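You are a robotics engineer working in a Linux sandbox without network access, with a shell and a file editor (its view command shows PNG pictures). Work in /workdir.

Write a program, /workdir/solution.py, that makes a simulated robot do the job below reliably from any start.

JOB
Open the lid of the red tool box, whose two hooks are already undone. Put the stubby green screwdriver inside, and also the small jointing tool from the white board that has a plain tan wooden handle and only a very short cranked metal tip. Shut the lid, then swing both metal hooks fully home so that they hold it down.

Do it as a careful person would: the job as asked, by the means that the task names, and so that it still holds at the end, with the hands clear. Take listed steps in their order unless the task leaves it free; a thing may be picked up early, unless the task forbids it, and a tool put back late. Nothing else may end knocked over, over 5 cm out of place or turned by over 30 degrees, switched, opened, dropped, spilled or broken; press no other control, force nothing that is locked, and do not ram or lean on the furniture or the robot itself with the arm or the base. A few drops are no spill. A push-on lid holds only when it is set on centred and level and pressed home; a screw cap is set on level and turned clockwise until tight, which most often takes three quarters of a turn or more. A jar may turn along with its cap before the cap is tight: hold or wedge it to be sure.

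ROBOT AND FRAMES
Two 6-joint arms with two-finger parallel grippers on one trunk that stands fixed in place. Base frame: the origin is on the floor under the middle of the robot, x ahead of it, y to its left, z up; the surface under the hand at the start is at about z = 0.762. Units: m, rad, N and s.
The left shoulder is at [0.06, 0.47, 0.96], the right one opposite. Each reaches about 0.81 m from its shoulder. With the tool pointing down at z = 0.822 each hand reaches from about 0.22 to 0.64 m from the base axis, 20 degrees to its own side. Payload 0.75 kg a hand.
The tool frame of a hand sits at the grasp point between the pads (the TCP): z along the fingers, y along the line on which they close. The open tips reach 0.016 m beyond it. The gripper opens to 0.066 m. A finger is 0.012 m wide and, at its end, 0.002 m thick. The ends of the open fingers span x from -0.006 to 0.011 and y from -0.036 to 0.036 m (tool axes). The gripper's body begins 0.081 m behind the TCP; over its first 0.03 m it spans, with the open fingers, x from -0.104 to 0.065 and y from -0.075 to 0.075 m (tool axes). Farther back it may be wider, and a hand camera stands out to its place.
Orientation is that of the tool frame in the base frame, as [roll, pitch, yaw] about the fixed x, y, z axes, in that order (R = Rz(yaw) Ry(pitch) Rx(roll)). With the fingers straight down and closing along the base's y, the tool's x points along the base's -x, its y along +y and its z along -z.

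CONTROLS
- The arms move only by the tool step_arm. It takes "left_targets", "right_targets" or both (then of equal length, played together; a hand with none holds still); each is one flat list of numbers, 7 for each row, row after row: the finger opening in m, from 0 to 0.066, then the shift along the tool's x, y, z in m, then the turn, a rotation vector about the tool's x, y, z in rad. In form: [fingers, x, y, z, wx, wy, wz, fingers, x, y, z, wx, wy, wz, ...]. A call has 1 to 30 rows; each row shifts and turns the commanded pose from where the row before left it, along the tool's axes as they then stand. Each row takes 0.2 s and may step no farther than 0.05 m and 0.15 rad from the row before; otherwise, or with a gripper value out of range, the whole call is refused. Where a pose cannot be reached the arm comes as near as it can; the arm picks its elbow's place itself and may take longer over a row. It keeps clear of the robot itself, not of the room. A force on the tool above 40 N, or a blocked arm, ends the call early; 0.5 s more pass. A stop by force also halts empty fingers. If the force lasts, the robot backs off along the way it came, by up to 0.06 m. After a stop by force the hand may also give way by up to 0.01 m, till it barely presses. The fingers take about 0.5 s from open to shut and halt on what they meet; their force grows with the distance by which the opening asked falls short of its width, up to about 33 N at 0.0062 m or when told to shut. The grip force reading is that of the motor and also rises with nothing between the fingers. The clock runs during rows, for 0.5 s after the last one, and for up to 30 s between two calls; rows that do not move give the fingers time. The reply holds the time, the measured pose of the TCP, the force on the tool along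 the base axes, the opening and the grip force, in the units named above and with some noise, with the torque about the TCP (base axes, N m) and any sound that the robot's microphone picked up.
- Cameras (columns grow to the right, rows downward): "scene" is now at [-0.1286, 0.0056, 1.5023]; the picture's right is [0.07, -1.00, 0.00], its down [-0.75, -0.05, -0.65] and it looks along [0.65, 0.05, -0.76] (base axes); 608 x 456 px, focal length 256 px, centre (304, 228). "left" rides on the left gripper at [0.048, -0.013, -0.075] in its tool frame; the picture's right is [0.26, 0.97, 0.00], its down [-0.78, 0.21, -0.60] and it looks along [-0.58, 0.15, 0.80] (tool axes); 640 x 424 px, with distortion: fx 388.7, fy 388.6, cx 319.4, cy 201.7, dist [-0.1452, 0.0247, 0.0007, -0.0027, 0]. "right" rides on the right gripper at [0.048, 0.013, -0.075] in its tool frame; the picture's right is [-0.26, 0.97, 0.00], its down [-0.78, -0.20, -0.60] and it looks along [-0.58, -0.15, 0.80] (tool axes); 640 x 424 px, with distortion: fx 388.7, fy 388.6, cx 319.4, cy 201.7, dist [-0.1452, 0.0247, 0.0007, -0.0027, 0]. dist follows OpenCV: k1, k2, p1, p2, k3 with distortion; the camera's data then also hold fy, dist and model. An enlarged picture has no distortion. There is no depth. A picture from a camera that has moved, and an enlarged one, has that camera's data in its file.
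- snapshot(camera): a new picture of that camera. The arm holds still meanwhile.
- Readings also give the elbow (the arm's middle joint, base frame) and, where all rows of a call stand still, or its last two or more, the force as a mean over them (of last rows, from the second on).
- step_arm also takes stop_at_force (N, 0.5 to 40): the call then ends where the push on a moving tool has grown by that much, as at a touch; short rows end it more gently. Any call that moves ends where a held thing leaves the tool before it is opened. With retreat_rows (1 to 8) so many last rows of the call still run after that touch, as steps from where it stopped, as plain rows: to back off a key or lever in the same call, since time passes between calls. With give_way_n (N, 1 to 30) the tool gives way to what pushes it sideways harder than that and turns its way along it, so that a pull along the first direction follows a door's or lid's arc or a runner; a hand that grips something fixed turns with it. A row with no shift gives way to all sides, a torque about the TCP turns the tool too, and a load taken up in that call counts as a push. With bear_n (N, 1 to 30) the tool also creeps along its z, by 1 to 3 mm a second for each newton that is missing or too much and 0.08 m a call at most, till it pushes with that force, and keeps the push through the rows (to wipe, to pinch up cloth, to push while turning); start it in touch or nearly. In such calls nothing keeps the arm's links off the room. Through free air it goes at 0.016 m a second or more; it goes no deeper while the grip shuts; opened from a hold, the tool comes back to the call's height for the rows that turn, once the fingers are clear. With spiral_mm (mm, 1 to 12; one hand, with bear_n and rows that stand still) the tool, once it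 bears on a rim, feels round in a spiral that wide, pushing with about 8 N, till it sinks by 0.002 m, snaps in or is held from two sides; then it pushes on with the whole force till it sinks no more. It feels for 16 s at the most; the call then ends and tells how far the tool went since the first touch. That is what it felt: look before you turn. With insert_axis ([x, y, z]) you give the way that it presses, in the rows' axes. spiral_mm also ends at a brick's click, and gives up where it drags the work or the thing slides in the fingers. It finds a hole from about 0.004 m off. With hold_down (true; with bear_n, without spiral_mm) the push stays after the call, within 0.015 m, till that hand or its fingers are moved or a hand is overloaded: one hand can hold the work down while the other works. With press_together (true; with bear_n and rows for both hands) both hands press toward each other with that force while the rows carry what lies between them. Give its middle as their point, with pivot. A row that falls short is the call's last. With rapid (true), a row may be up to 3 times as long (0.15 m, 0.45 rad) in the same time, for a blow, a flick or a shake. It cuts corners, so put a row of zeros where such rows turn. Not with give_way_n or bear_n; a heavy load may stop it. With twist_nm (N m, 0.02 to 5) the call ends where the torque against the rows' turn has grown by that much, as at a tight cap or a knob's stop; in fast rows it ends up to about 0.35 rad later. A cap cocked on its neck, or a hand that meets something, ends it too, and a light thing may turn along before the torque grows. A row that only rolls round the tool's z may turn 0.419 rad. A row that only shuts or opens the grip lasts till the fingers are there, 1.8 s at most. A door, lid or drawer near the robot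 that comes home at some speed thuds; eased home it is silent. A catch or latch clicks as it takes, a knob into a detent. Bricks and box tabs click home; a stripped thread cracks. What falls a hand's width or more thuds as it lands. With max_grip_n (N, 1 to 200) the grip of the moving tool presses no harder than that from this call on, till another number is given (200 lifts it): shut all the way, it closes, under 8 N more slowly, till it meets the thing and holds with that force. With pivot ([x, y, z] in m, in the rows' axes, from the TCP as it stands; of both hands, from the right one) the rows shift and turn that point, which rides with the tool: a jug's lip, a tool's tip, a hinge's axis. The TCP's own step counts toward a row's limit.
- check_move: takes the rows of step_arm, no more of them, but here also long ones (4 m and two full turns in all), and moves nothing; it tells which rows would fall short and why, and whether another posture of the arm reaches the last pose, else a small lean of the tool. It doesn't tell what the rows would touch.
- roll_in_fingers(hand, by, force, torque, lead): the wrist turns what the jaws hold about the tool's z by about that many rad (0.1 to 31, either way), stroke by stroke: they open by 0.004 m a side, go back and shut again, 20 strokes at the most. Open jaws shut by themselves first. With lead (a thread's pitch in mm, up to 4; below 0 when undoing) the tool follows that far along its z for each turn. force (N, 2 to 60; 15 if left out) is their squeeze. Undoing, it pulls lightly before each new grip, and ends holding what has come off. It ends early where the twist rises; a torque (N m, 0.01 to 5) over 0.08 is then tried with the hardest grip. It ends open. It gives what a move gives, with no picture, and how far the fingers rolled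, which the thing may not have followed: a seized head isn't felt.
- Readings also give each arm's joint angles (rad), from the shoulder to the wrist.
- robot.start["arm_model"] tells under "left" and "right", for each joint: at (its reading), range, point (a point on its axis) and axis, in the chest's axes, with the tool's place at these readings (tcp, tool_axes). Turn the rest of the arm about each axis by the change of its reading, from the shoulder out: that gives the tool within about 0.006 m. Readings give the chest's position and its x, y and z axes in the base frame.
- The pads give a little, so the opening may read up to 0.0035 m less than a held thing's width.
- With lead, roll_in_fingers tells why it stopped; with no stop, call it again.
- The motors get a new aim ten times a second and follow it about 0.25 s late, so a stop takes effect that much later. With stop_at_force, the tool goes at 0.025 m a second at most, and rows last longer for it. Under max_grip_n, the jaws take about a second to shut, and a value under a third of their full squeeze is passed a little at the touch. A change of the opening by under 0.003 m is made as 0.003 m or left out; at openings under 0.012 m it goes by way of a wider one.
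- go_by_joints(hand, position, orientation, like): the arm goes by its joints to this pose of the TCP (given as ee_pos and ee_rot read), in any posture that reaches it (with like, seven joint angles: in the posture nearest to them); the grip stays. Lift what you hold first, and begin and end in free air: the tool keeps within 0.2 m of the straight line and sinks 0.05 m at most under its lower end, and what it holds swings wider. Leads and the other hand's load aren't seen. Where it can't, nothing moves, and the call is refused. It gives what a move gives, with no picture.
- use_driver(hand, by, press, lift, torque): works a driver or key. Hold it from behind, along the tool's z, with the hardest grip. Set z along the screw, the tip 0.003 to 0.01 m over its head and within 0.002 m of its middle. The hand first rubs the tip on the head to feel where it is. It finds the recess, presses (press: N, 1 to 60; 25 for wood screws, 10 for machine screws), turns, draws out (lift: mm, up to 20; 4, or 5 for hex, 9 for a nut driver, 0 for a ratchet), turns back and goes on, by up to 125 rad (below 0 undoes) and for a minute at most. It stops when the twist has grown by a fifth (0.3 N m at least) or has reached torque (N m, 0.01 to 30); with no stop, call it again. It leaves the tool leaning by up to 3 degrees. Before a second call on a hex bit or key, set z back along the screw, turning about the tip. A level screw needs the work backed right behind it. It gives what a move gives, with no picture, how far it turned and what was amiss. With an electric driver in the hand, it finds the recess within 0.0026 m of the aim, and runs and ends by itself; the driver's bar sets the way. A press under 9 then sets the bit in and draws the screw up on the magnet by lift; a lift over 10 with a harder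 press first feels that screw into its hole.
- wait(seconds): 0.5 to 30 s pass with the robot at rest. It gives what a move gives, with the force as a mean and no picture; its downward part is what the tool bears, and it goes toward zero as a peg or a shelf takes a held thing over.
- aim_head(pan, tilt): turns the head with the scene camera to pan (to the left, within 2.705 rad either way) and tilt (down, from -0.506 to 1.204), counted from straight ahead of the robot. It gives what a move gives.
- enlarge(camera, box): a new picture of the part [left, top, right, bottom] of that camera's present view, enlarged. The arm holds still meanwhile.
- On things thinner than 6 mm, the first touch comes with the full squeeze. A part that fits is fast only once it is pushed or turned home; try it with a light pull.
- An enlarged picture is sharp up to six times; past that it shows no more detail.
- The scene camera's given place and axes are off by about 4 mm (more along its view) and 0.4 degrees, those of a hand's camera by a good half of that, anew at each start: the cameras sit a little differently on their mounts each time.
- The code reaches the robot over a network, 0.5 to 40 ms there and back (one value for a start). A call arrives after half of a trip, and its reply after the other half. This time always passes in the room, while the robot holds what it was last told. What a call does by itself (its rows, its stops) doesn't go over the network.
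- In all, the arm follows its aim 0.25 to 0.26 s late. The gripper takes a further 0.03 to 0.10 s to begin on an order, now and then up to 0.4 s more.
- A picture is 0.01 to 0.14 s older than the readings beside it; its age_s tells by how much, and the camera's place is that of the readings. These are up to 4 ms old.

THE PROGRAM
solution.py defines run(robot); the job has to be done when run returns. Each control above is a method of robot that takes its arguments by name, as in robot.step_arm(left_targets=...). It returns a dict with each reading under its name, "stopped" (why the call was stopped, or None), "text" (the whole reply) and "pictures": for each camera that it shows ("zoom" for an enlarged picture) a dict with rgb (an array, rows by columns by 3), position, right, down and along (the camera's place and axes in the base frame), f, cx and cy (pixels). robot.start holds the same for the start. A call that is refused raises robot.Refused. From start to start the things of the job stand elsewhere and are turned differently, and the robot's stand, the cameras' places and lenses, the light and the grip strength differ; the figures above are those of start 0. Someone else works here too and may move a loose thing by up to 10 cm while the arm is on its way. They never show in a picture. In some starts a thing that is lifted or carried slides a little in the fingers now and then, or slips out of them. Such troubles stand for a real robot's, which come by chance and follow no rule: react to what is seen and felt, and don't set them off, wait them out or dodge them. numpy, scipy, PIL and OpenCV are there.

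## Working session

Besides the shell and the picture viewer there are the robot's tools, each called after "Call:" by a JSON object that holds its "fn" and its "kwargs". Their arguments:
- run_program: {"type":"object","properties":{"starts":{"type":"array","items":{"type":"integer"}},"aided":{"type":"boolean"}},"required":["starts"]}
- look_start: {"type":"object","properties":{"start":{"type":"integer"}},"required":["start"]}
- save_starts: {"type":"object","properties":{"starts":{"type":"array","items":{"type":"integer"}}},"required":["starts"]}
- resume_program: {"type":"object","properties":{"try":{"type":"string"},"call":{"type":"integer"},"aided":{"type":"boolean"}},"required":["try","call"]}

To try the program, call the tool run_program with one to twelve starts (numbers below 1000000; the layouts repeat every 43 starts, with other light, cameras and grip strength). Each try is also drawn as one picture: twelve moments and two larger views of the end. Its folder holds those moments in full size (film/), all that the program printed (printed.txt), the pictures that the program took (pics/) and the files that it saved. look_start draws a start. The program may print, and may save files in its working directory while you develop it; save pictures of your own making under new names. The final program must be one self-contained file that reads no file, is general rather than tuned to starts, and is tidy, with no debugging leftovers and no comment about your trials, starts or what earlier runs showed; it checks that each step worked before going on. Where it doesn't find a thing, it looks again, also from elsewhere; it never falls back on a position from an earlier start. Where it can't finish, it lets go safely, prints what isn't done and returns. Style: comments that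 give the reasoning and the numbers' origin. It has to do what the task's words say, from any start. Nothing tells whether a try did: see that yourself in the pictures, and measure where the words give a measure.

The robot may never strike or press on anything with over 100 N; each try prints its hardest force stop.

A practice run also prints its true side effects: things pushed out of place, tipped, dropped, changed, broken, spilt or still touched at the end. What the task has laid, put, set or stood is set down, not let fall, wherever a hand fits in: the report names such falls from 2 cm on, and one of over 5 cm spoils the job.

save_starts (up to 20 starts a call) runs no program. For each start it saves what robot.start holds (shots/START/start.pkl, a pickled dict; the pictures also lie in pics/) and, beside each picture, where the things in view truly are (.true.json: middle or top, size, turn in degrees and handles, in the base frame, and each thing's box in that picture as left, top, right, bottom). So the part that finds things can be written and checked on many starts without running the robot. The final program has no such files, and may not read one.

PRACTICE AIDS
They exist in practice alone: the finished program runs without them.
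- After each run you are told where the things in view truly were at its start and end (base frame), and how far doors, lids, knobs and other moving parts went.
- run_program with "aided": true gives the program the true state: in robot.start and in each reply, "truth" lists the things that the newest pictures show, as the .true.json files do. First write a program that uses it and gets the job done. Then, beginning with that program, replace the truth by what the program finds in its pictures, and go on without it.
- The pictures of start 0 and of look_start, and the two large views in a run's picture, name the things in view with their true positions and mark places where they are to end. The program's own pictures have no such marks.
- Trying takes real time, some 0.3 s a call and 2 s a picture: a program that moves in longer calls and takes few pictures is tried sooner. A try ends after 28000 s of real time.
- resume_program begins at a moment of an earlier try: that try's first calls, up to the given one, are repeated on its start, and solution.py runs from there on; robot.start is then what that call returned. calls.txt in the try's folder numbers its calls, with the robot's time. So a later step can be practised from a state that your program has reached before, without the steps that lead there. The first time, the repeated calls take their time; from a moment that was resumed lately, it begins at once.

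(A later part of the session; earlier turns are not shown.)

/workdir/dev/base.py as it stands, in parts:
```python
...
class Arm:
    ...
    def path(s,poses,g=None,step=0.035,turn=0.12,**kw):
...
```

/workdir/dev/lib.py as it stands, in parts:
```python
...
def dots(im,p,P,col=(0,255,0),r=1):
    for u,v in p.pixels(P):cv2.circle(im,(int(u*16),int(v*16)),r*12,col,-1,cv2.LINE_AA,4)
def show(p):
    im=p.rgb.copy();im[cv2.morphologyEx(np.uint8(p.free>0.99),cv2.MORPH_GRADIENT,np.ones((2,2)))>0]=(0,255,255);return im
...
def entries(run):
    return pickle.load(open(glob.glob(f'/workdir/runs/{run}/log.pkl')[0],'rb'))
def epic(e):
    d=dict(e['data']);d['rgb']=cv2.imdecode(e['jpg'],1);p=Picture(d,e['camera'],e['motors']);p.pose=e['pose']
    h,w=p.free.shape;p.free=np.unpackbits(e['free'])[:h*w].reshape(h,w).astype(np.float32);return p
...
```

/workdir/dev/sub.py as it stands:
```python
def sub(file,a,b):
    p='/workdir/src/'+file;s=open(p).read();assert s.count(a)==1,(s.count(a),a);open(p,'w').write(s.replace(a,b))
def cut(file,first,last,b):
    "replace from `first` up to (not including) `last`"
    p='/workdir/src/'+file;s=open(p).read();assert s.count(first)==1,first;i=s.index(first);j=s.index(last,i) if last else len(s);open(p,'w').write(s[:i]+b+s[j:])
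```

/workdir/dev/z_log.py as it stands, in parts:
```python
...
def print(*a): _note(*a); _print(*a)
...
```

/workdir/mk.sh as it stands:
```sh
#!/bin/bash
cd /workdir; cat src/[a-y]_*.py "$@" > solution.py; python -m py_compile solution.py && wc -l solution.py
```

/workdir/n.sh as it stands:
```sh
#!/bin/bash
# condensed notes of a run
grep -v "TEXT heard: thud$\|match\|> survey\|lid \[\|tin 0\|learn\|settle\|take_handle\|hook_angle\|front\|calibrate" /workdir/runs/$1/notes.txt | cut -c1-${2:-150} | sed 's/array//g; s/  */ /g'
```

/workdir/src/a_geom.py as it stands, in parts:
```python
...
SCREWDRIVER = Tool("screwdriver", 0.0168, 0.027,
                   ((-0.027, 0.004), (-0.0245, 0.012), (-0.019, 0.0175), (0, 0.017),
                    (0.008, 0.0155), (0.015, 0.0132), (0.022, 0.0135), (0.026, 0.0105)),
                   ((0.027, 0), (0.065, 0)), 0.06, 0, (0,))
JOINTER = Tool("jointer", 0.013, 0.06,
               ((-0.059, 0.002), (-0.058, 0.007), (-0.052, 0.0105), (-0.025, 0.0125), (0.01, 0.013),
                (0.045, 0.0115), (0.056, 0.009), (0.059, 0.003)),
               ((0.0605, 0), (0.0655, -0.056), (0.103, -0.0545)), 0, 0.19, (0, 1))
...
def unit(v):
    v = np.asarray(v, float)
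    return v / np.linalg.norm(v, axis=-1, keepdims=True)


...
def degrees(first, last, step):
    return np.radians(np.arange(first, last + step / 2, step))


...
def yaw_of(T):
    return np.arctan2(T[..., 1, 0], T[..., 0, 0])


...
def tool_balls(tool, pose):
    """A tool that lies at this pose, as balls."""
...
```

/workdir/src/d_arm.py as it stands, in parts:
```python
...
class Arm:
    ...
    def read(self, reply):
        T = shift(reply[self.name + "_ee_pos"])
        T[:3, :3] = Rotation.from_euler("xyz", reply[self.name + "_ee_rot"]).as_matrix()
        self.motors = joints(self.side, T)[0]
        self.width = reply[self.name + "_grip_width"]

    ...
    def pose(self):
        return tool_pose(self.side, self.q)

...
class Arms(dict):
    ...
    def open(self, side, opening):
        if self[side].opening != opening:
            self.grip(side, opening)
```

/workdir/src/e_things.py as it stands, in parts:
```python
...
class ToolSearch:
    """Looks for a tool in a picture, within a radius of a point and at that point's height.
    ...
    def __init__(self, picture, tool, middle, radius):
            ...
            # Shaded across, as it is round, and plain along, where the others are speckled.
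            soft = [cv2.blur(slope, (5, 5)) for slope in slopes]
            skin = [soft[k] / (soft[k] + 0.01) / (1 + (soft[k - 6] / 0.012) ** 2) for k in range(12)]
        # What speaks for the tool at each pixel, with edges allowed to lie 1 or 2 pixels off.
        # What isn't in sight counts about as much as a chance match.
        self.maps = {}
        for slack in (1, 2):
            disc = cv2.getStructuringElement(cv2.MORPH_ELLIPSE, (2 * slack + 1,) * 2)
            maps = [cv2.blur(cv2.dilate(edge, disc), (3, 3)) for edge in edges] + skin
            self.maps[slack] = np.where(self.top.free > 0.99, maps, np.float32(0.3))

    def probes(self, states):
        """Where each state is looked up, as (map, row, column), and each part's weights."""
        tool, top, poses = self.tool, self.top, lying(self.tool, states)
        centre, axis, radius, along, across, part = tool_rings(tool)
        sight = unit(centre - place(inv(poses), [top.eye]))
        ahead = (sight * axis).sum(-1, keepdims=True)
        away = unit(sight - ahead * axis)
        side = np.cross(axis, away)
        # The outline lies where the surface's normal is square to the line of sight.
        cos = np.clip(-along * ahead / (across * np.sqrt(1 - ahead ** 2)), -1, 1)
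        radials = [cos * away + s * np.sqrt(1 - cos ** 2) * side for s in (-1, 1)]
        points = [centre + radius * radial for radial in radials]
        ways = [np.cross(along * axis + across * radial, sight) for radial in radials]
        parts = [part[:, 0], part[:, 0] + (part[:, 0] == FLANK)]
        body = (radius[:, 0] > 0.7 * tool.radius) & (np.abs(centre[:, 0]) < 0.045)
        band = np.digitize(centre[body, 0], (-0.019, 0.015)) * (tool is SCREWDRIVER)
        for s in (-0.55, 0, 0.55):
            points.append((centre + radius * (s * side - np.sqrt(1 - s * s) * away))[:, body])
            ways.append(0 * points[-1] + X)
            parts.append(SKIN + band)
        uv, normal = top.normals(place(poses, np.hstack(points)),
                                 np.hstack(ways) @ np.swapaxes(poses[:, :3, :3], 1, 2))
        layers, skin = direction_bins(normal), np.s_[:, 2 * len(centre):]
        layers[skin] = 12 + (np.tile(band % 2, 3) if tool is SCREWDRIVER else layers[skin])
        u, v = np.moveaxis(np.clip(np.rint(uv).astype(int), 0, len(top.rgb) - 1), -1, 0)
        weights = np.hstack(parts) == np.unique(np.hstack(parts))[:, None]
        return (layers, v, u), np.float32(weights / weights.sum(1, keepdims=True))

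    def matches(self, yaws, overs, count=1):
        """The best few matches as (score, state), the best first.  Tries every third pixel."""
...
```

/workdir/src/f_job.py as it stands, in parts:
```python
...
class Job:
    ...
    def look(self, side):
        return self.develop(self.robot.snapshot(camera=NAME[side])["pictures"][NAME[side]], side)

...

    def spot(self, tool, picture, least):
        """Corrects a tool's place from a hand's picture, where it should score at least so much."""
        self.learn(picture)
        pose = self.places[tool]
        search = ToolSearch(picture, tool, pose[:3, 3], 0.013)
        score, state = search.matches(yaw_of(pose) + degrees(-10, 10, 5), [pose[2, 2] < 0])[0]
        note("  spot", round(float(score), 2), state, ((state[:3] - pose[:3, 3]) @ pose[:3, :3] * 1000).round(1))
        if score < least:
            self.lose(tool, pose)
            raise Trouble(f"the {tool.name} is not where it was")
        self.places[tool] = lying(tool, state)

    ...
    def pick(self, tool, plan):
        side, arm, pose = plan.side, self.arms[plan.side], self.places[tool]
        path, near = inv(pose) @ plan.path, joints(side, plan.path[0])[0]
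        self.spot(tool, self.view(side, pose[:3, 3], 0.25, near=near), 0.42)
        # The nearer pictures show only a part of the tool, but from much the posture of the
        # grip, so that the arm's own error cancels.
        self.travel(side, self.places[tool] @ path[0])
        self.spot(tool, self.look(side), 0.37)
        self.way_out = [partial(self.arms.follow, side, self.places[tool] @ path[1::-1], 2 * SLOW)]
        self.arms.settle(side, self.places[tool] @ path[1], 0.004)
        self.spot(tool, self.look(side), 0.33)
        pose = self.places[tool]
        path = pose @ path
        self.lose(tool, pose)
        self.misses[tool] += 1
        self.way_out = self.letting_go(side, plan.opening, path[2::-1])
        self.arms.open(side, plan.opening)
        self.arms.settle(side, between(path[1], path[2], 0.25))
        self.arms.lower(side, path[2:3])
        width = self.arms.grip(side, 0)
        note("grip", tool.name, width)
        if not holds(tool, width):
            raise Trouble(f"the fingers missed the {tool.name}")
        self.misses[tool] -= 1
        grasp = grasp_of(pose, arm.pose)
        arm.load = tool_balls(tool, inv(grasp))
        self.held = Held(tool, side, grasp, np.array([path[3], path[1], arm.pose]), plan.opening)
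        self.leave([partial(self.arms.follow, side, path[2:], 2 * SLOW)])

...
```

Call:
{"fn": "run_program", "kwargs": {"starts": [133,150,135,154], "aided": true}}

```text
start 133: the program ran to its end; ended at 382 s after 176 calls; force stops 0; side effects: none; picture: runs/025_start133/film.png
truly, at the start (base frame, m): tool box lid middle [0.388, -0.139, 0.915], turned to -0.0 degrees (shut 0.0, open 105.0); stubby screwdriver middle [0.38, 0.21, 0.939], turned -90.0 degrees; tool box middle [0.388, -0.139, 0.822], turned 69.0 degrees; short jointer middle [0.674, -0.433, 0.792], turned 67.0 degrees; left tool box hook middle [0.433, -0.31, 0.869], turned to 50.3 degrees (shut 0.0, open 80.0); lid middle [0.38, 0.21, 0.921], turned -90.0 degrees; emulsion tin middle [0.38, 0.21, 0.84], turned -90.0 degrees; tan rag middle [0.563, -0.214, 0.765], its own corners [[0.588, -0.122, 0.769], [0.509, -0.244, 0.763], [0.59, -0.302, 0.767], [0.51, -0.182, 0.763]], 62% lying open
truly, at the end (base frame, m): tool box lid middle [0.389, -0.127, 0.915], turned to -0.0 degrees (shut 0.0, open 105.0); tool box middle [0.388, -0.127, 0.822], turned 80.0 degrees; right tool box hook middle [0.512, -0.028, 0.889], turned to 0.0 degrees (shut 0.0, open 80.0); left tool box hook middle [0.47, -0.263, 0.889], turned to 0.0 degrees (shut 0.0, open 80.0); lid middle [0.38, 0.21, 0.921], turned -90.0 degrees
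truly, parts that move: tool box lid turns from 0 (shut) to 105 (open) degrees: -0 at the start, -0 to 105 on the way, -0 at the end; left tool box hook turns from 0 (shut) to 80 (open) degrees: 50.3 at the start, -0 to 51.9 on the way, 0 at the end; right tool box hook turns from 0 (shut) to 80 (open) degrees: 50.3 at the start, -0 to 51.9 on the way, 0 at the end
Both tools are in the box; the lid is shut and both hooks are home.

start 150: the program ran to its end; ended at 298 s after 115 calls; force stops 0; side effects: none; picture: runs/025_start150/film.png
truly, at the start (base frame, m): tool box lid middle [0.412, -0.232, 0.915], turned to -0.0 degrees (shut 0.0, open 105.0); stubby screwdriver middle [0.38, 0.11, 0.939], turned -90.0 degrees; tool box middle [0.412, -0.232, 0.822], turned 69.0 degrees; short jointer middle [0.674, -0.533, 0.792], turned 67.0 degrees; lid middle [0.38, 0.11, 0.921], turned -90.0 degrees; tan rag middle [0.563, -0.314, 0.765], its own corners [[0.588, -0.222, 0.769], [0.509, -0.344, 0.763], [0.59, -0.402, 0.767], [0.51, -0.282, 0.763]], 62% lying open; plasterboard offcut middle [0.635, 0.628, 0.768], turned -90.0 degrees; plywood spot board middle [0.36, 0.76, 0.773], turned -90.0 degrees
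truly, at the end (base frame, m): tool box lid middle [0.256, -0.233, 0.968], turned to 105.0 degrees (shut 0.0, open 105.0); stubby screwdriver middle [0.38, 0.11, 0.939], turned -90.0 degrees; tool box middle [0.41, -0.226, 0.822], turned 93.0 degrees; short jointer middle [0.674, -0.533, 0.792], turned 67.0 degrees; right tool box hook middle [0.507, -0.078, 0.869], turned to 50.9 degrees (shut 0.0, open 80.0); left tool box hook middle [0.521, -0.363, 0.869], turned to 51.2 degrees (shut 0.0, open 80.0); plywood spot board middle [0.36, 0.76, 0.773], turned -90.0 degrees
truly, parts that move: tool box lid turns from 0 (shut) to 105 (open) degrees: -0 at the start, -0 to 105 on the way, 105 at the end; right tool box hook turns from 0 (shut) to 80 (open) degrees: 50.5 at the start, 50.5 to 50.9 on the way, 50.9 at the end; left tool box hook turns from 0 (shut) to 80 (open) degrees: 50.7 at the start, 50.7 to 51.2 on the way, 51.2 at the end
Trying again, as the screwdriver is not where it was.
Trying again, as the screwdriver is not where it was.
Trying again, as the screwdriver is not where it was.
Trying again, as the screwdriver is not where it was.
Not done: put the screwdriver in the box, put the jointer in the box, shut the lid, swing the hooks home

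start 135: the program ran to its end; ended at 388 s after 166 calls; force stops 0; side effects: none; picture: runs/025_start135/film.png
truly, at the start (base frame, m): tool box lid middle [0.415, -0.211, 0.915], turned to -0.0 degrees (shut 0.0, open 105.0); stubby screwdriver middle [0.43, 0.16, 0.939], turned -90.0 degrees; tool box middle [0.415, -0.211, 0.822], turned 127.0 degrees; short jointer middle [0.724, -0.483, 0.792], turned 67.0 degrees; lid middle [0.43, 0.16, 0.921], turned -90.0 degrees
truly, at the end (base frame, m): tool box lid middle [0.379, -0.223, 0.915], turned to -0.0 degrees (shut 0.0, open 105.0); tool box middle [0.379, -0.223, 0.822], turned 113.0 degrees; right tool box hook middle [0.428, -0.073, 0.889], turned to 0.0 degrees (shut 0.0, open 80.0); left tool box hook middle [0.521, -0.292, 0.889], turned to 0.0 degrees (shut 0.0, open 80.0)
truly, parts that move: tool box lid turns from 0 (shut) to 105 (open) degrees: -0 at the start, -0 to 105 on the way, -0 at the end; left tool box hook turns from 0 (shut) to 80 (open) degrees: 50.2 at the start, -0 to 52 on the way, 0 at the end; right tool box hook turns from 0 (shut) to 80 (open) degrees: 50.4 at the start, -0 to 52 on the way, 0 at the end; safety drawer slides from 0 (shut) to 330 (open) mm: 0 at the start, 0 to 0 on the way, 0 at the end; fixings drawer slides from 0 (shut) to 330 (open) mm: 0 at the start, 0 to 0 on the way, 0 at the end
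Both tools are in the box; the lid is shut and both hooks are home.

start 154: the program ran to its end; ended at 379 s after 174 calls; force stops 0; side effects: none; picture: runs/025_start154/film.png
truly, at the start (base frame, m): tool box lid middle [0.445, -0.15, 0.915], turned to -0.0 degrees (shut 0.0, open 105.0); stubby screwdriver middle [0.38, 0.21, 0.939], turned -90.0 degrees; tool box middle [0.445, -0.15, 0.822], turned 80.0 degrees; short jointer middle [0.674, -0.433, 0.792], turned 67.0 degrees; lid middle [0.38, 0.21, 0.921], turned -90.0 degrees; emulsion tin middle [0.38, 0.21, 0.84], turned -90.0 degrees
truly, at the end (base frame, m): tool box lid middle [0.419, -0.13, 0.915], turned to -0.0 degrees (shut 0.0, open 105.0); tool box middle [0.419, -0.13, 0.822], turned 86.0 degrees; right tool box hook middle [0.53, -0.018, 0.889], turned to 0.0 degrees (shut 0.0, open 80.0); left tool box hook middle [0.515, -0.256, 0.889], turned to 0.0 degrees (shut 0.0, open 80.0); lid middle [0.38, 0.21, 0.921], turned -90.0 degrees
truly, parts that move: tool box lid turns from 0 (shut) to 105 (open) degrees: -0 at the start, -0 to 105 on the way, -0 at the end; right tool box hook turns from 0 (shut) to 80 (open) degrees: 50.1 at the start, -0 to 51.5 on the way, 0 at the end; left tool box hook turns from 0 (shut) to 80 (open) degrees: 50.1 at the start, -0 to 51.6 on the way, 0 at the end
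Both tools are in the box; the lid is shut and both hooks are home.
```

```bash
cd /workdir && for s in 133 135 154; do grep "room\|pinch\|slid\|STOP\|force\|Trying" runs/025_start$s/notes.txt | cut -c1-150; echo; done; ./n.sh 025_start150
```

```text
[53] room 5 2 [ 3. 13. 11.]
[53] > slide_box
[59] pinch 1 0.0038 [   1. -199.   98.]
[64] pinch -1 0.0049 [  2. 199. 101.]
[65] slid 0.0742375950508139 0.07753464329306883 [9.0, -9.2, -3.8] [-13.1, -4.7, -4.4]
[73] room 5 9 False
[102] room 4 9 False
[131] room 3 9 False

[44] room 5 -2 [-37.  20. -12.]
[44] > slide_box
[49] pinch 1 0.0037 [  -2. -198.   96.]
[56] pinch -1 0.0068 [ -2. 197.  99.]
[57] slid 0.0980659888422313 0.09863568113301899 [-7.9, 18.0, -0.1] [19.7, 5.8, -4.1]
[65] room 5 5 False
[69] force 34
[82] force 34
[92] room 4 6 False
[118] room 3 7 False
[148] force 31
[159] force 33

[55] room 5 2 [-23.  19.   7.]
[55] > slide_box
[60] pinch 1 0.004 [  -1. -198.   97.]
[66] pinch -1 0.0051 [  1. 197. 100.]
[67] slid 0.07159487782295465 0.07075900844816316 [6.3, -6.7, -8.3] [-14.0, -5.9, -2.4]
[75] room 5 9 False
[101] room 4 9 False
[128] room 3 9 False
[167] force 30

[17] > find screwdriver
[20] confirm 0.71 [0.373 0.134 0.94 4.66 0. ] 0.9374 66.0
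[23] > find jointer
[26] confirm 0.54 [ 0.639 -0.547 0.793 1.073 0. ] 0.7916 66.0
[29] > open_lid
[42] room 5 -3 [ 4. 1. 26.]
[42] > slide_box
[48] pinch 1 0.004 [ -1. -199. 100.]
[52] force 30
[55] force 35
[55] pinch -1 0.0068 [ 21. 199. 107.]
[57] force 31
[57] slid 0.17245870973106578 0.17934406916325107 [-11.5, 29.1, -0.2] [-14.9, -2.4, -4.9]
[65] room 5 8 False
[65] > stow screwdriver
[65] > pick screwdriver
[69] spot 0.8 [ 0.375 0.125 0.94 -1.593 0. ] [9. 2.3 0.5]
[71] spot 0.06 [ 0.382 0.128 0.94 -1.65 0. ] [-3.5 7.3 -0.2]
[71] Trying again, as the screwdriver is not where it was.
[74] > find screwdriver
[78] confirm 0.68 [0.373 0.13 0.94 4.668 0. ] 0.9408 68.0
[81] room 5 6 False
[81] > stow screwdriver
[81] > pick screwdriver
[84] spot 0.73 [ 0.374 0.119 0.94 -1.618 0. ] [11.2 2.4 0.7]
[86] spot 0.03 [ 0.382 0.123 0.94 -1.44 0. ] [-3.9 7.7 -0.2]
[86] Trying again, as the screwdriver is not where it was.
[89] > find screwdriver
[92] confirm 0.68 [0.373 0.13 0.94 4.669 0. ] 0.9404 67.0
[95] room 5 4 False
[95] > stow screwdriver
[95] > pick screwdriver
[98] spot 0.76 [ 0.376 0.125 0.94 -1.612 0. ] [5.7 2.9 0.3]
[100] spot 0.03 [ 0.382 0.126 0.94 -1.385 0. ] [-2.1 6.4 -0.1]
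[100] Trying again, as the screwdriver is not where it was.
[103] > find screwdriver
[106] confirm 0.69 [0.372 0.135 0.94 4.669 0. ] 0.9396 67.0
[109] room 5 2 False
[109] > stow screwdriver
[109] > pick screwdriver
[112] spot 0.77 [ 0.376 0.126 0.94 -1.622 0. ] [8.5 4.5 0.5]
[114] spot 0.13 [ 0.388 0.141 0.94 -1.768 0. ] [-15.7 11. -0.9]
[114] Trying again, as the screwdriver is not where it was.
[115] Not done: put the screwdriver in the box, put the jointer in the box, shut the lid, swing the hooks home
[115] cpu 118
```

View /workdir/runs/025_start150/film.png

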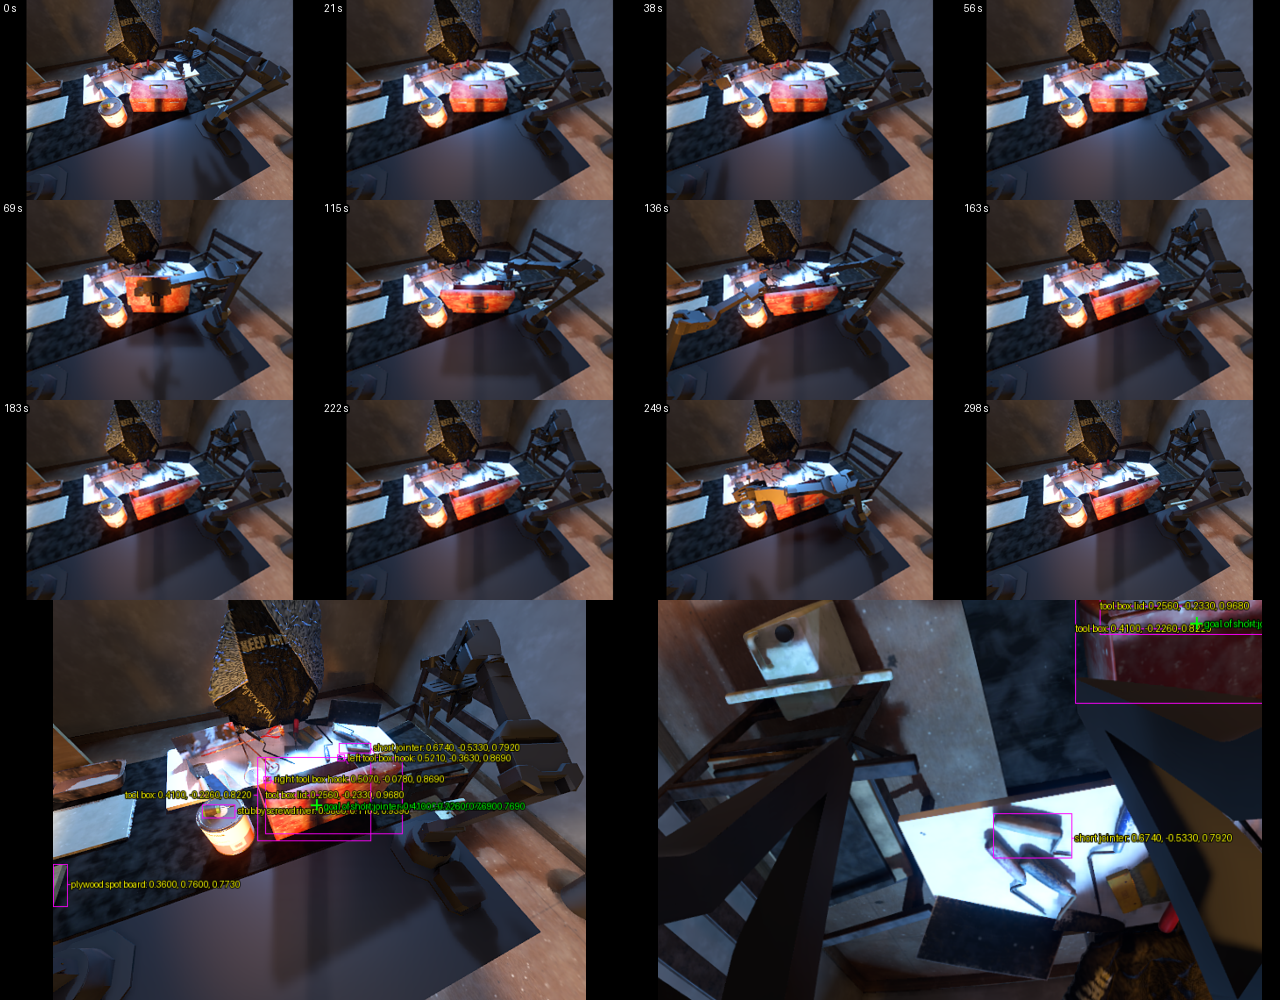

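```bash
cd /workdir/dev && cat > g.py <<'E'
from lib import *
L=entries('025_start150');ims=[]
for e in L:
    if e['call'] in (69,71):
        p=epic(e);im=show(p);dots(im,p,tool_balls(SCREWDRIVER,e['places']['screwdriver'])[:,:3],(255,0,255),2);ims.append(im)
        print(e['call'],e['camera'],e['hands'][e['camera']][0].round(2))
cv2.imwrite('../view/a.png',np.hstack(ims)[...,::-1])
E
python g.py
```

```text
69 1 [[ 0.43  0.64  0.64  0.38]
 [ 0.37 -0.77  0.52  0.1 ]
 [ 0.82  0.02 -0.57  1.1 ]
 [ 0.    0.    0.    1.  ]]
71 1 [[-0.01 -1.    0.02  0.37]
 [-0.64  0.02  0.76  0.05]
 [-0.77 -0.01 -0.64  1.  ]
 [ 0.    0.    0.    1.  ]]
```

View /workdir/view/a.png

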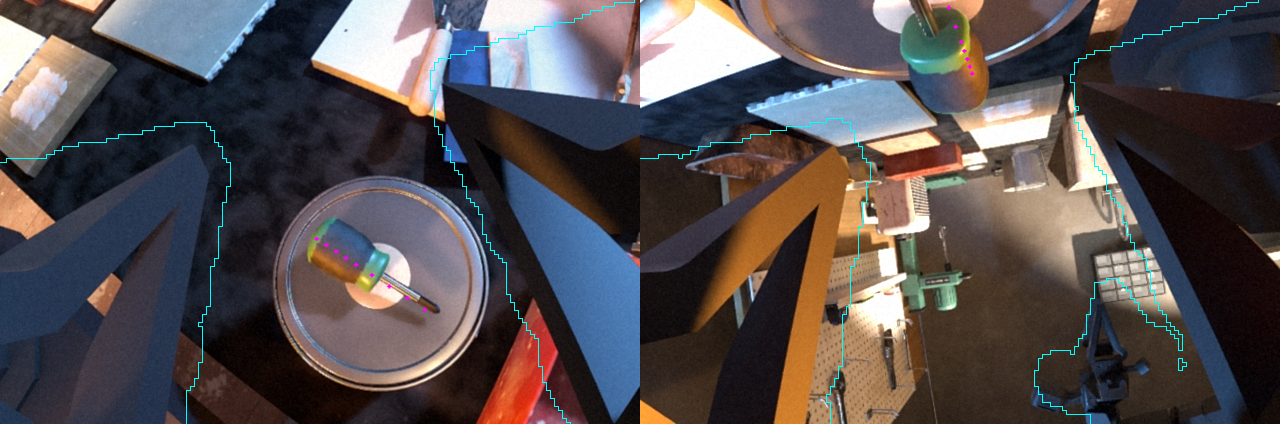

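```bash
cd /workdir/dev && cat > g.py <<'E'
from lib import *
import re
rows=[]
for d in sorted(glob.glob('/workdir/runs/02[0-9]_*'))+sorted(glob.glob('/workdir/runs/01[4-9]_*')):
    if not os.path.exists(d+'/log.pkl'): continue
    sp={int(m[1]):(float(m[2]),m[3]) for m in re.finditer(r'\[(\d+)\]   spot (\S+) \[[^\]]*\] (\[.*\])',open(d+'/notes.txt').read())}
    if not sp: continue
    for e in pickle.load(open(d+'/log.pkl','rb')):
        if e['call'] in sp and e['what'].startswith('pick'):
            n=e['what'].split()[1];P=e['places'][n];s=P[:3,3]-e['pose'][:3,3]
            if np.linalg.norm(s)<0.22: rows.append((n[:2],round(np.degrees(np.arcsin(-unit(s)[2]))),round(np.linalg.norm(s)*1000),*sp[e['call']],d[-12:]))
for n in('sc','jo'):
    R=sorted(r for r in rows if r[0]==n);print(len(R))
    for r in R[:14]:print(*r)
    print('min score rest',sorted(r[3] for r in R[14:])[:5])
E
python g.py
```

```text
50
sc 24 179 0.03 [-2.1  6.4 -0.1] 025_start150
sc 24 179 0.06 [-3.5  7.3 -0.2] 025_start150
sc 24 180 0.03 [-3.9  7.7 -0.2] 025_start150
sc 25 180 0.13 [-15.7  11.   -0.9] 025_start150
sc 34 172 0.48 [-7.3 -2.1 -0.4] 022_start133
sc 34 175 0.47 [-9.2  4.4 -0.6] 022_start135
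sc 35 173 0.49 [-2.3  0.5 -0.1] 025_start154
sc 35 174 0.48 [-4.3  0.6 -0.3] 022_start154
sc 37 118 0.44 [-1.1 -1.7 -0.1] 022_start154
sc 37 120 0.43 [3.9 0.1 0.2] 022_start135
sc 38 120 0.47 [1.3 0.4 0.1] 022_start133
sc 38 165 0.48 [ 1.1 -0.2  0.1] 025_start135
sc 39 117 0.47 [-0.3 -0.8 -0. ] 025_start154
sc 44 108 0.41 [ 0.2 -1.8  0. ] 025_start135
min score rest [0.61, 0.66, 0.66, 0.69, 0.72]
46
jo 23 193 0.47 [ 5.9  1.6 -0.3] 025_start135
jo 25 139 0.54 [ 4.6 -1.3  0.3] 025_start135
jo 42 181 0.51 [ 3.6  3.5 -0.7] /016_start89
jo 44 176 0.51 [ 8.2  1.6 -0.3] /019_start90
jo 44 177 0.52 [ 1.8 -0.7  0.1] /019_start96
jo 44 179 0.53 [20.3 -2.2  0.4] /019_start99
jo 44 180 0.51 [ 0.2  1.4 -0.3] /015_start51
jo 44 181 0.48 [-3.9 -0.6  0.1] /016_start91
jo 44 181 0.49 [ 2.8  1.5 -0.3] 022_start154
jo 44 181 0.5 [-2.6  5.3 -1. ] 022_start152
jo 44 181 0.51 [-3.1  1.1 -0.2] 022_start139
jo 44 182 0.5 [ 6.6  3.7 -0.7] 025_start133
jo 44 182 0.5 [-10.3   1.9  -0.4] /016_start56
jo 44 183 0.5 [ 5.7  3.1 -0.6] 022_start133
min score rest [0.38, 0.44, 0.44, 0.45, 0.45]
```

```bash
cd /workdir/dev && python - <<'E'
from sub import *
sub('e_things.py','''for edge in edges] + skin
''','''for edge in edges] + skin
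            maps.append(np.full_like(xx, 0.3))
''')
sub('e_things.py','''        u, v = np.moveaxis(np.clip(np.rint(uv)''','''        layers[np.hstack([cos[..., 0]] * 2 + [cos[:, body, 0]] * 3) < -0.9] = -1     # the far side
        u, v = np.moveaxis(np.clip(np.rint(uv)''')
E
cat > g.py <<'E'
from lib import *
import re
rows=[]
for d in sorted(glob.glob('/workdir/runs/02[0-9]_*')):
    if not os.path.exists(d+'/log.pkl'): continue
    sp={int(m[1]):(float(m[2]),m[3]) for m in re.finditer(r'\[(\d+)\]   spot (\S+) \[[^\]]*\] (\[.*\])',open(d+'/notes.txt').read())}
    if not sp: continue
    for e in pickle.load(open(d+'/log.pkl','rb')):
        if e['call'] in sp and e['what'].startswith('pick'):
            n=e['what'].split()[1];P=e['places'][n];s=P[:3,3]-e['pose'][:3,3];tool=SCREWDRIVER if n[0]=='s' else JOINTER
            el=round(np.degrees(np.arcsin(-unit(s)[2])))
            if el<45:
                S=ToolSearch(epic(e),tool,P[:3,3],0.013);sc,st=S.matches(yaw_of(P)+degrees(-10,10,5),[P[2,2]<0])[0]
                pr,w=S.probes(st[None]);print(n[:2],el,*sp[e['call']],'->',round(sc,2),((st[:3]-P[:3,3])@P[:3,:3]*1000).round(1),(w@S.maps[1][pr].T).ravel().round(2))
E
python g.py | sort | head -30
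```

```text
jo 23 0.47 [ 5.9  1.6 -0.3] -> 0.47 [ 5.6  1.  -0.2] [0.06 0.78 0.55 0.67 0.58 0.27 0.38]
jo 25 0.54 [ 4.6 -1.3  0.3] -> 0.54 [ 4.5 -1.2  0.2] [0.   0.46 0.61 0.64 0.57 0.45 0.44]
jo 44 0.49 [ 2.8  1.5 -0.3] -> 0.49 [ 2.2  1.3 -0.2] [0.   0.3  0.52 0.52 0.57 0.53 0.57]
jo 44 0.5 [ 5.7  3.1 -0.6] -> 0.5 [ 4.5  2.2 -0.4] [0.05 0.3  0.57 0.43 0.56 0.68 0.68]
jo 44 0.5 [ 6.6  3.7 -0.7] -> 0.5 [ 6.1  3.8 -0.7] [0.02 0.3  0.6  0.47 0.53 0.66 0.61]
jo 44 0.5 [-2.6  5.3 -1. ] -> 0.5 [-3.   5.2 -1. ] [0.02 0.3  0.54 0.5  0.51 0.67 0.61]
jo 44 0.51 [-3.1  1.1 -0.2] -> 0.5 [-3.1  0.6 -0.1] [0.05 0.3  0.53 0.57 0.49 0.66 0.66]
sc 24 0.03 [-2.1  6.4 -0.1] -> 0.48 [ 2.2 10.5  0.1] [0.3  0.3  0.62 0.64 0.3  0.92 1.   0.56]
sc 24 0.03 [-3.9  7.7 -0.2] -> 0.48 [2.3 9.5 0.1] [0.3  0.3  0.65 0.57 0.3  0.93 0.94 0.56]
sc 24 0.06 [-3.5  7.3 -0.2] -> 0.47 [7.8 9.5 0.5] [0.3  0.3  0.69 0.7  0.3  0.92 0.96 0.44]
sc 25 0.13 [-15.7  11.   -0.9] -> 0.46 [0.7 9.5 0. ] [0.3  0.3  0.64 0.58 0.3  0.92 0.93 0.44]
sc 34 0.47 [-9.2  4.4 -0.6] -> 0.46 [-9.3  3.8 -0.6] [0.47 0.3  0.69 0.45 1.   0.82 0.65 0.3 ]
sc 34 0.48 [-7.3 -2.1 -0.4] -> 0.48 [-5.6 -0.3 -0.3] [0.35 0.37 0.47 0.46 1.   0.72 0.62 0.31]
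sc 35 0.48 [-4.3  0.6 -0.3] -> 0.48 [-5.1  0.6 -0.3] [0.   0.3  0.61 0.52 1.   0.84 0.66 0.3 ]
sc 35 0.49 [-2.3  0.5 -0.1] -> 0.48 [ 0.9 -0.2  0.1] [0.38 0.34 0.61 0.5  0.83 0.68 0.54 0.32]
sc 37 0.43 [3.9 0.1 0.2] -> 0.43 [4.5 1.3 0.3] [0.46 0.3  0.47 0.52 0.9  0.69 0.49 0.27]
sc 37 0.44 [-1.1 -1.7 -0.1] -> 0.44 [-1.9 -1.3 -0.1] [0.19 0.3  0.5  0.47 0.88 0.87 0.66 0.26]
sc 38 0.47 [1.3 0.4 0.1] -> 0.47 [ 0.2 -0.1  0. ] [0.1  0.3  0.54 0.43 1.   0.85 0.66 0.3 ]
sc 38 0.48 [ 1.1 -0.2  0.1] -> 0.43 [ 3.2 -0.9  0.2] [0.3  0.3  0.56 0.71 0.3  0.96 0.89 0.3 ]
sc 39 0.47 [-0.3 -0.8 -0. ] -> 0.46 [-1.  -1.2 -0.1] [0.17 0.3  0.52 0.45 0.77 0.89 0.73 0.29]
sc 44 0.41 [ 0.2 -1.8  0. ] -> 0.38 [-8.3  0.6 -0.5] [0.3  0.3  0.54 0.47 0.3  0.96 0.3  0.3 ]
```

```bash
cd /workdir/dev && python - <<'E'
from sub import *
sub('f_job.py','def spot(self, tool, picture, least):','def spot(self, tool, picture, least, radius=0.013):')
sub('f_job.py','ToolSearch(picture, tool, pose[:3, 3], 0.013)','ToolSearch(picture, tool, pose[:3, 3], radius)')
sub('f_job.py','self.spot(tool, self.look(side), 0.33)','self.spot(tool, self.look(side), 0.33, 0.005)')
E
cd ..; ./mk.sh dev/z_log.py; grep "truth tool box\|learn\|slid\|> \|hook" runs/025_start135/notes.txt | cut -c1-130 | sed 's/array//; s/  */ /g' | awk -F'[][]' '$2>=40 && ($2<70 || $2>135)'
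```

```text
2000 solution.py
[41] > survey
[43] learn 0 True [ 0.59 584. 1.02] box [ 0.422 -0.213] 37.2 (([ 7.1, -0.6]), 'lid', 105.0)
[44] > slide_box
[46] learn 1 True [ 0.9 61. 0.33] box [ 0.422 -0.213] 37.2 (([ 7.1, -0.7]), 'lid', 105.0)
[52] learn -1 True [ 0.97 139. 1.89] box [ 0.422 -0.213] 37.3 (([ 6.6, -0.8]), 'lid', 105.0)
[57] truth tool box [0.416, -0.212, 0.822] -> [0.377, -0.218, 0.822] 114.0
[57] slid 0.0980659888422313 0.09863568113301899 [-7.9, 18.0, -0.1] [19.7, 5.8, -4.1]
[61] > survey
[64] learn 0 True [ 0.7 560. 0.67] box [ 0.384 -0.218] 24.7 (([ 7.1, -0.3]), 'lid', 105.0)
[65] > stow screwdriver
[65] > pick screwdriver
[68] learn -1 True [ 0.61 85. 0.87] box [ 0.384 -0.218] 24.7 (([7.1, 0.1]), 'lid', 105.0)
[137] > survey
[139] learn 0 True [ 0.85 423. 0.65] box [ 0.383 -0.218] 24.5 (([ 5.6, -0.3]), 'lid', -0.0)
[140] > shut_hook -1
[143] learn 1 True [ 0.77 470. 2.11] box [ 0.382 -0.218] 24.5 (([ 5.1, -0.2]), 'lid', -0.0)
[147] hook pressed [1.587 0.334 2.77 ]
[148] > hook_angle -1
[150] learn 1 True [ 0.88 237. 0.68] box [ 0.381 -0.218] 24.4 (([3.7, 0.2]), 'lid', -0.0)
[150] hook -1 0.53 0.3 3
[150] > survey
[152] learn 0 True [ 0.84 418. 0.49] box [ 0.382 -0.218] 24.5 (([ 4.9, -0.4]), 'lid', -0.0)
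[153] > shut_hook 1
[155] learn -1 True [ 0.81 436. 2.55] box [ 0.382 -0.217] 24.5 (([4.6, 1.2]), 'lid', -0.0)
[159] hook pressed [ 3.301 -7.697 2.505]
[160] > hook_angle 1
[162] learn -1 True [ 0.7 349. 1.89] box [ 0.384 -0.221] 23.7 (([4.6, 2. ]), 'lid', -0.0)
[162] hook 1 0.48 0.29 -3
[162] > survey
[165] learn 0 True [ 0.82 422. 0.5 ] box [ 0.383 -0.222] 23.5 (([4.4, 0.6]), 'lid', -0.0)
[166] Both tools are in the box; the lid is shut and both hooks are home.
```

Call:
{"fn": "run_program", "kwargs": {"starts": [150,139,152,43], "aided": true}}

```text
start 150: the program ran to its end; ended at 1120 s after 455 calls; force stops 0; side effects: none; picture: runs/026_start150/film.png
truly, at the start (base frame, m): tool box lid middle [0.412, -0.232, 0.915], turned to -0.0 degrees (shut 0.0, open 105.0); stubby screwdriver middle [0.38, 0.11, 0.939], turned -90.0 degrees; tool box middle [0.412, -0.232, 0.822], turned 69.0 degrees; short jointer middle [0.674, -0.533, 0.792], turned 67.0 degrees; lid middle [0.38, 0.11, 0.921], turned -90.0 degrees; tan rag middle [0.563, -0.314, 0.765], its own corners [[0.588, -0.222, 0.769], [0.509, -0.344, 0.763], [0.59, -0.402, 0.767], [0.51, -0.282, 0.763]], 62% lying open; plasterboard offcut middle [0.635, 0.628, 0.768], turned -90.0 degrees; plywood spot board middle [0.36, 0.76, 0.773], turned -90.0 degrees
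truly, at the end (base frame, m): tool box lid middle [0.248, -0.253, 0.968], turned to 105.0 degrees (shut 0.0, open 105.0); stubby screwdriver middle [0.393, -0.287, 0.782], turned -73.0 degrees; tool box middle [0.402, -0.249, 0.822], turned 92.0 degrees; short jointer middle [0.45, -0.172, 0.778], turned 96.0 degrees; right tool box hook middle [0.502, -0.103, 0.869], turned to 50.9 degrees (shut 0.0, open 80.0); left tool box hook middle [0.51, -0.389, 0.869], turned to 50.9 degrees (shut 0.0, open 80.0); plywood spot board middle [0.36, 0.76, 0.773], turned -90.0 degrees
truly, parts that move: tool box lid turns from 0 (shut) to 105 (open) degrees: -0 at the start, -0 to 105 on the way, 105 at the end; right tool box hook turns from 0 (shut) to 80 (open) degrees: 50.5 at the start, 50.5 to 50.9 on the way, 50.9 at the end; left tool box hook turns from 0 (shut) to 80 (open) degrees: 50.5 at the start, 50.5 to 50.9 on the way, 50.9 at the end; fixings drawer slides from 0 (shut) to 330 (open) mm: 0 at the start, 0 to 0 on the way, 0 at the end; safety drawer slides from 0 (shut) to 330 (open) mm: 0 at the start, 0 to 0 on the way, 0 at the end
Trying again, as stopped in row 5 (right hand): the held thing left the tool; the commanded pose is now the measured one.
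Trying again, as the jointer has not stayed in the box.
Trying again, as no hand can both take the jointer and lay it in the box.
Trying again, as no hand can both take the jointer and lay it in the box.
Trying again, as no hand can both take the jointer and lay it in the box.
Trying again, as no hand can both take the jointer and lay it in the box.
Not done: put the jointer in the box, shut the lid, swing the hooks home

start 139: the program ran to its end; ended at 397 s after 170 calls; force stops 0; side effects: none; picture: runs/026_start139/film.png
truly, at the start (base frame, m): tool box lid middle [0.376, 0.058, 0.915], turned to -0.0 degrees (shut 0.0, open 105.0); stubby screwdriver middle [0.38, 0.36, 0.939], turned -90.0 degrees; tool box middle [0.376, 0.058, 0.822], turned 51.0 degrees; short jointer middle [0.674, -0.283, 0.792], turned 67.0 degrees; lid middle [0.38, 0.36, 0.921], turned -90.0 degrees; emulsion tin middle [0.38, 0.36, 0.84], turned -90.0 degrees
truly, at the end (base frame, m): tool box lid middle [0.362, 0.057, 0.915], turned to -0.0 degrees (shut 0.0, open 105.0); tool box middle [0.362, 0.057, 0.822], turned 74.0 degrees; right tool box hook middle [0.495, 0.143, 0.889], turned to 0.0 degrees (shut 0.0, open 80.0); left tool box hook middle [0.429, -0.086, 0.889], turned to 0.0 degrees (shut 0.0, open 80.0); lid middle [0.378, 0.364, 0.921], turned -91.0 degrees; emulsion tin middle [0.378, 0.364, 0.84], turned -91.0 degrees
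truly, parts that move: tool box lid turns from 0 (shut) to 105 (open) degrees: -0 at the start, -0 to 105 on the way, -0 at the end; right tool box hook turns from 0 (shut) to 80 (open) degrees: 50.3 at the start, -0 to 59 on the way, 0 at the end; left tool box hook turns from 0 (shut) to 80 (open) degrees: 54.8 at the start, -0 to 55.9 on the way, 0 at the end; safety drawer slides from 0 (shut) to 330 (open) mm: 0 at the start, 0 to 0 on the way, 0 at the end
Both tools are in the box; the lid is shut and both hooks are home.

start 152: the program ran to its end; ended at 390 s after 174 calls; force stops 0; side effects: none; picture: runs/026_start152/film.png
truly, at the start (base frame, m): tool box lid middle [0.366, -0.136, 0.915], turned to -0.0 degrees (shut 0.0, open 105.0); stubby screwdriver middle [0.38, 0.21, 0.939], turned -90.0 degrees; tool box middle [0.366, -0.136, 0.822], turned 69.0 degrees; short jointer middle [0.674, -0.433, 0.792], turned 67.0 degrees; right tool box hook middle [0.515, -0.041, 0.869], turned to 50.3 degrees (shut 0.0, open 80.0); left tool box hook middle [0.411, -0.307, 0.869], turned to 50.3 degrees (shut 0.0, open 80.0); lid middle [0.38, 0.21, 0.921], turned -90.0 degrees; emulsion tin middle [0.38, 0.21, 0.84], turned -90.0 degrees; tan rag middle [0.563, -0.214, 0.765], its own corners [[0.588, -0.122, 0.769], [0.509, -0.244, 0.763], [0.59, -0.302, 0.767], [0.51, -0.182, 0.763]], 62% lying open
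truly, at the end (base frame, m): tool box lid middle [0.356, -0.139, 0.915], turned to -0.0 degrees (shut 0.0, open 105.0); tool box middle [0.356, -0.139, 0.822], turned 79.0 degrees; right tool box hook middle [0.482, -0.042, 0.889], turned to 0.0 degrees (shut 0.0, open 80.0); left tool box hook middle [0.435, -0.276, 0.889], turned to 0.0 degrees (shut 0.0, open 80.0); lid middle [0.38, 0.21, 0.921], turned -90.0 degrees
truly, parts that move: tool box lid turns from 0 (shut) to 105 (open) degrees: -0 at the start, -0 to 105 on the way, -0 at the end; right tool box hook turns from 0 (shut) to 80 (open) degrees: 50.3 at the start, -0 to 51.9 on the way, 0 at the end; left tool box hook turns from 0 (shut) to 80 (open) degrees: 50.3 at the start, -0 to 51.9 on the way, 0 at the end
Both tools are in the box; the lid is shut and both hooks are home.

start 43: the program ran to its end; ended at 345 s after 159 calls; force stops 0; side effects: none; picture: runs/026_start43/film.png
truly, at the start (base frame, m): tool box lid middle [0.407, 0.034, 0.915], turned to -0.0 degrees (shut 0.0, open 105.0); stubby screwdriver middle [0.38, 0.41, 0.939], turned -90.0 degrees; tool box middle [0.407, 0.034, 0.822], turned 73.0 degrees; short jointer middle [0.674, -0.233, 0.792], turned 67.0 degrees; lid middle [0.38, 0.41, 0.921], turned -90.0 degrees; emulsion tin middle [0.38, 0.41, 0.84], turned -90.0 degrees
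truly, at the end (base frame, m): tool box lid middle [0.413, 0.044, 0.915], turned to -0.0 degrees (shut 0.0, open 105.0); tool box middle [0.413, 0.044, 0.822], turned 81.0 degrees; right tool box hook middle [0.535, 0.145, 0.889], turned to 0.4 degrees (shut 0.0, open 80.0); left tool box hook middle [0.496, -0.09, 0.889], turned to 0.0 degrees (shut 0.0, open 80.0); lid middle [0.38, 0.41, 0.921], turned -90.0 degrees; emulsion tin middle [0.38, 0.41, 0.84], turned -90.0 degrees
truly, parts that move: tool box lid turns from 0 (shut) to 105 (open) degrees: -0 at the start, -0 to 105 on the way, -0 at the end; left tool box hook turns from 0 (shut) to 80 (open) degrees: 50.3 at the start, -0 to 51.3 on the way, 0 at the end; right tool box hook turns from 0 (shut) to 80 (open) degrees: 50.3 at the start, -0 to 51.3 on the way, 0.4 at the end; safety drawer slides from 0 (shut) to 330 (open) mm: 0 at the start, 0 to 0 on the way, 0 at the end
Both tools are in the box; the lid is shut and both hooks are home.
```

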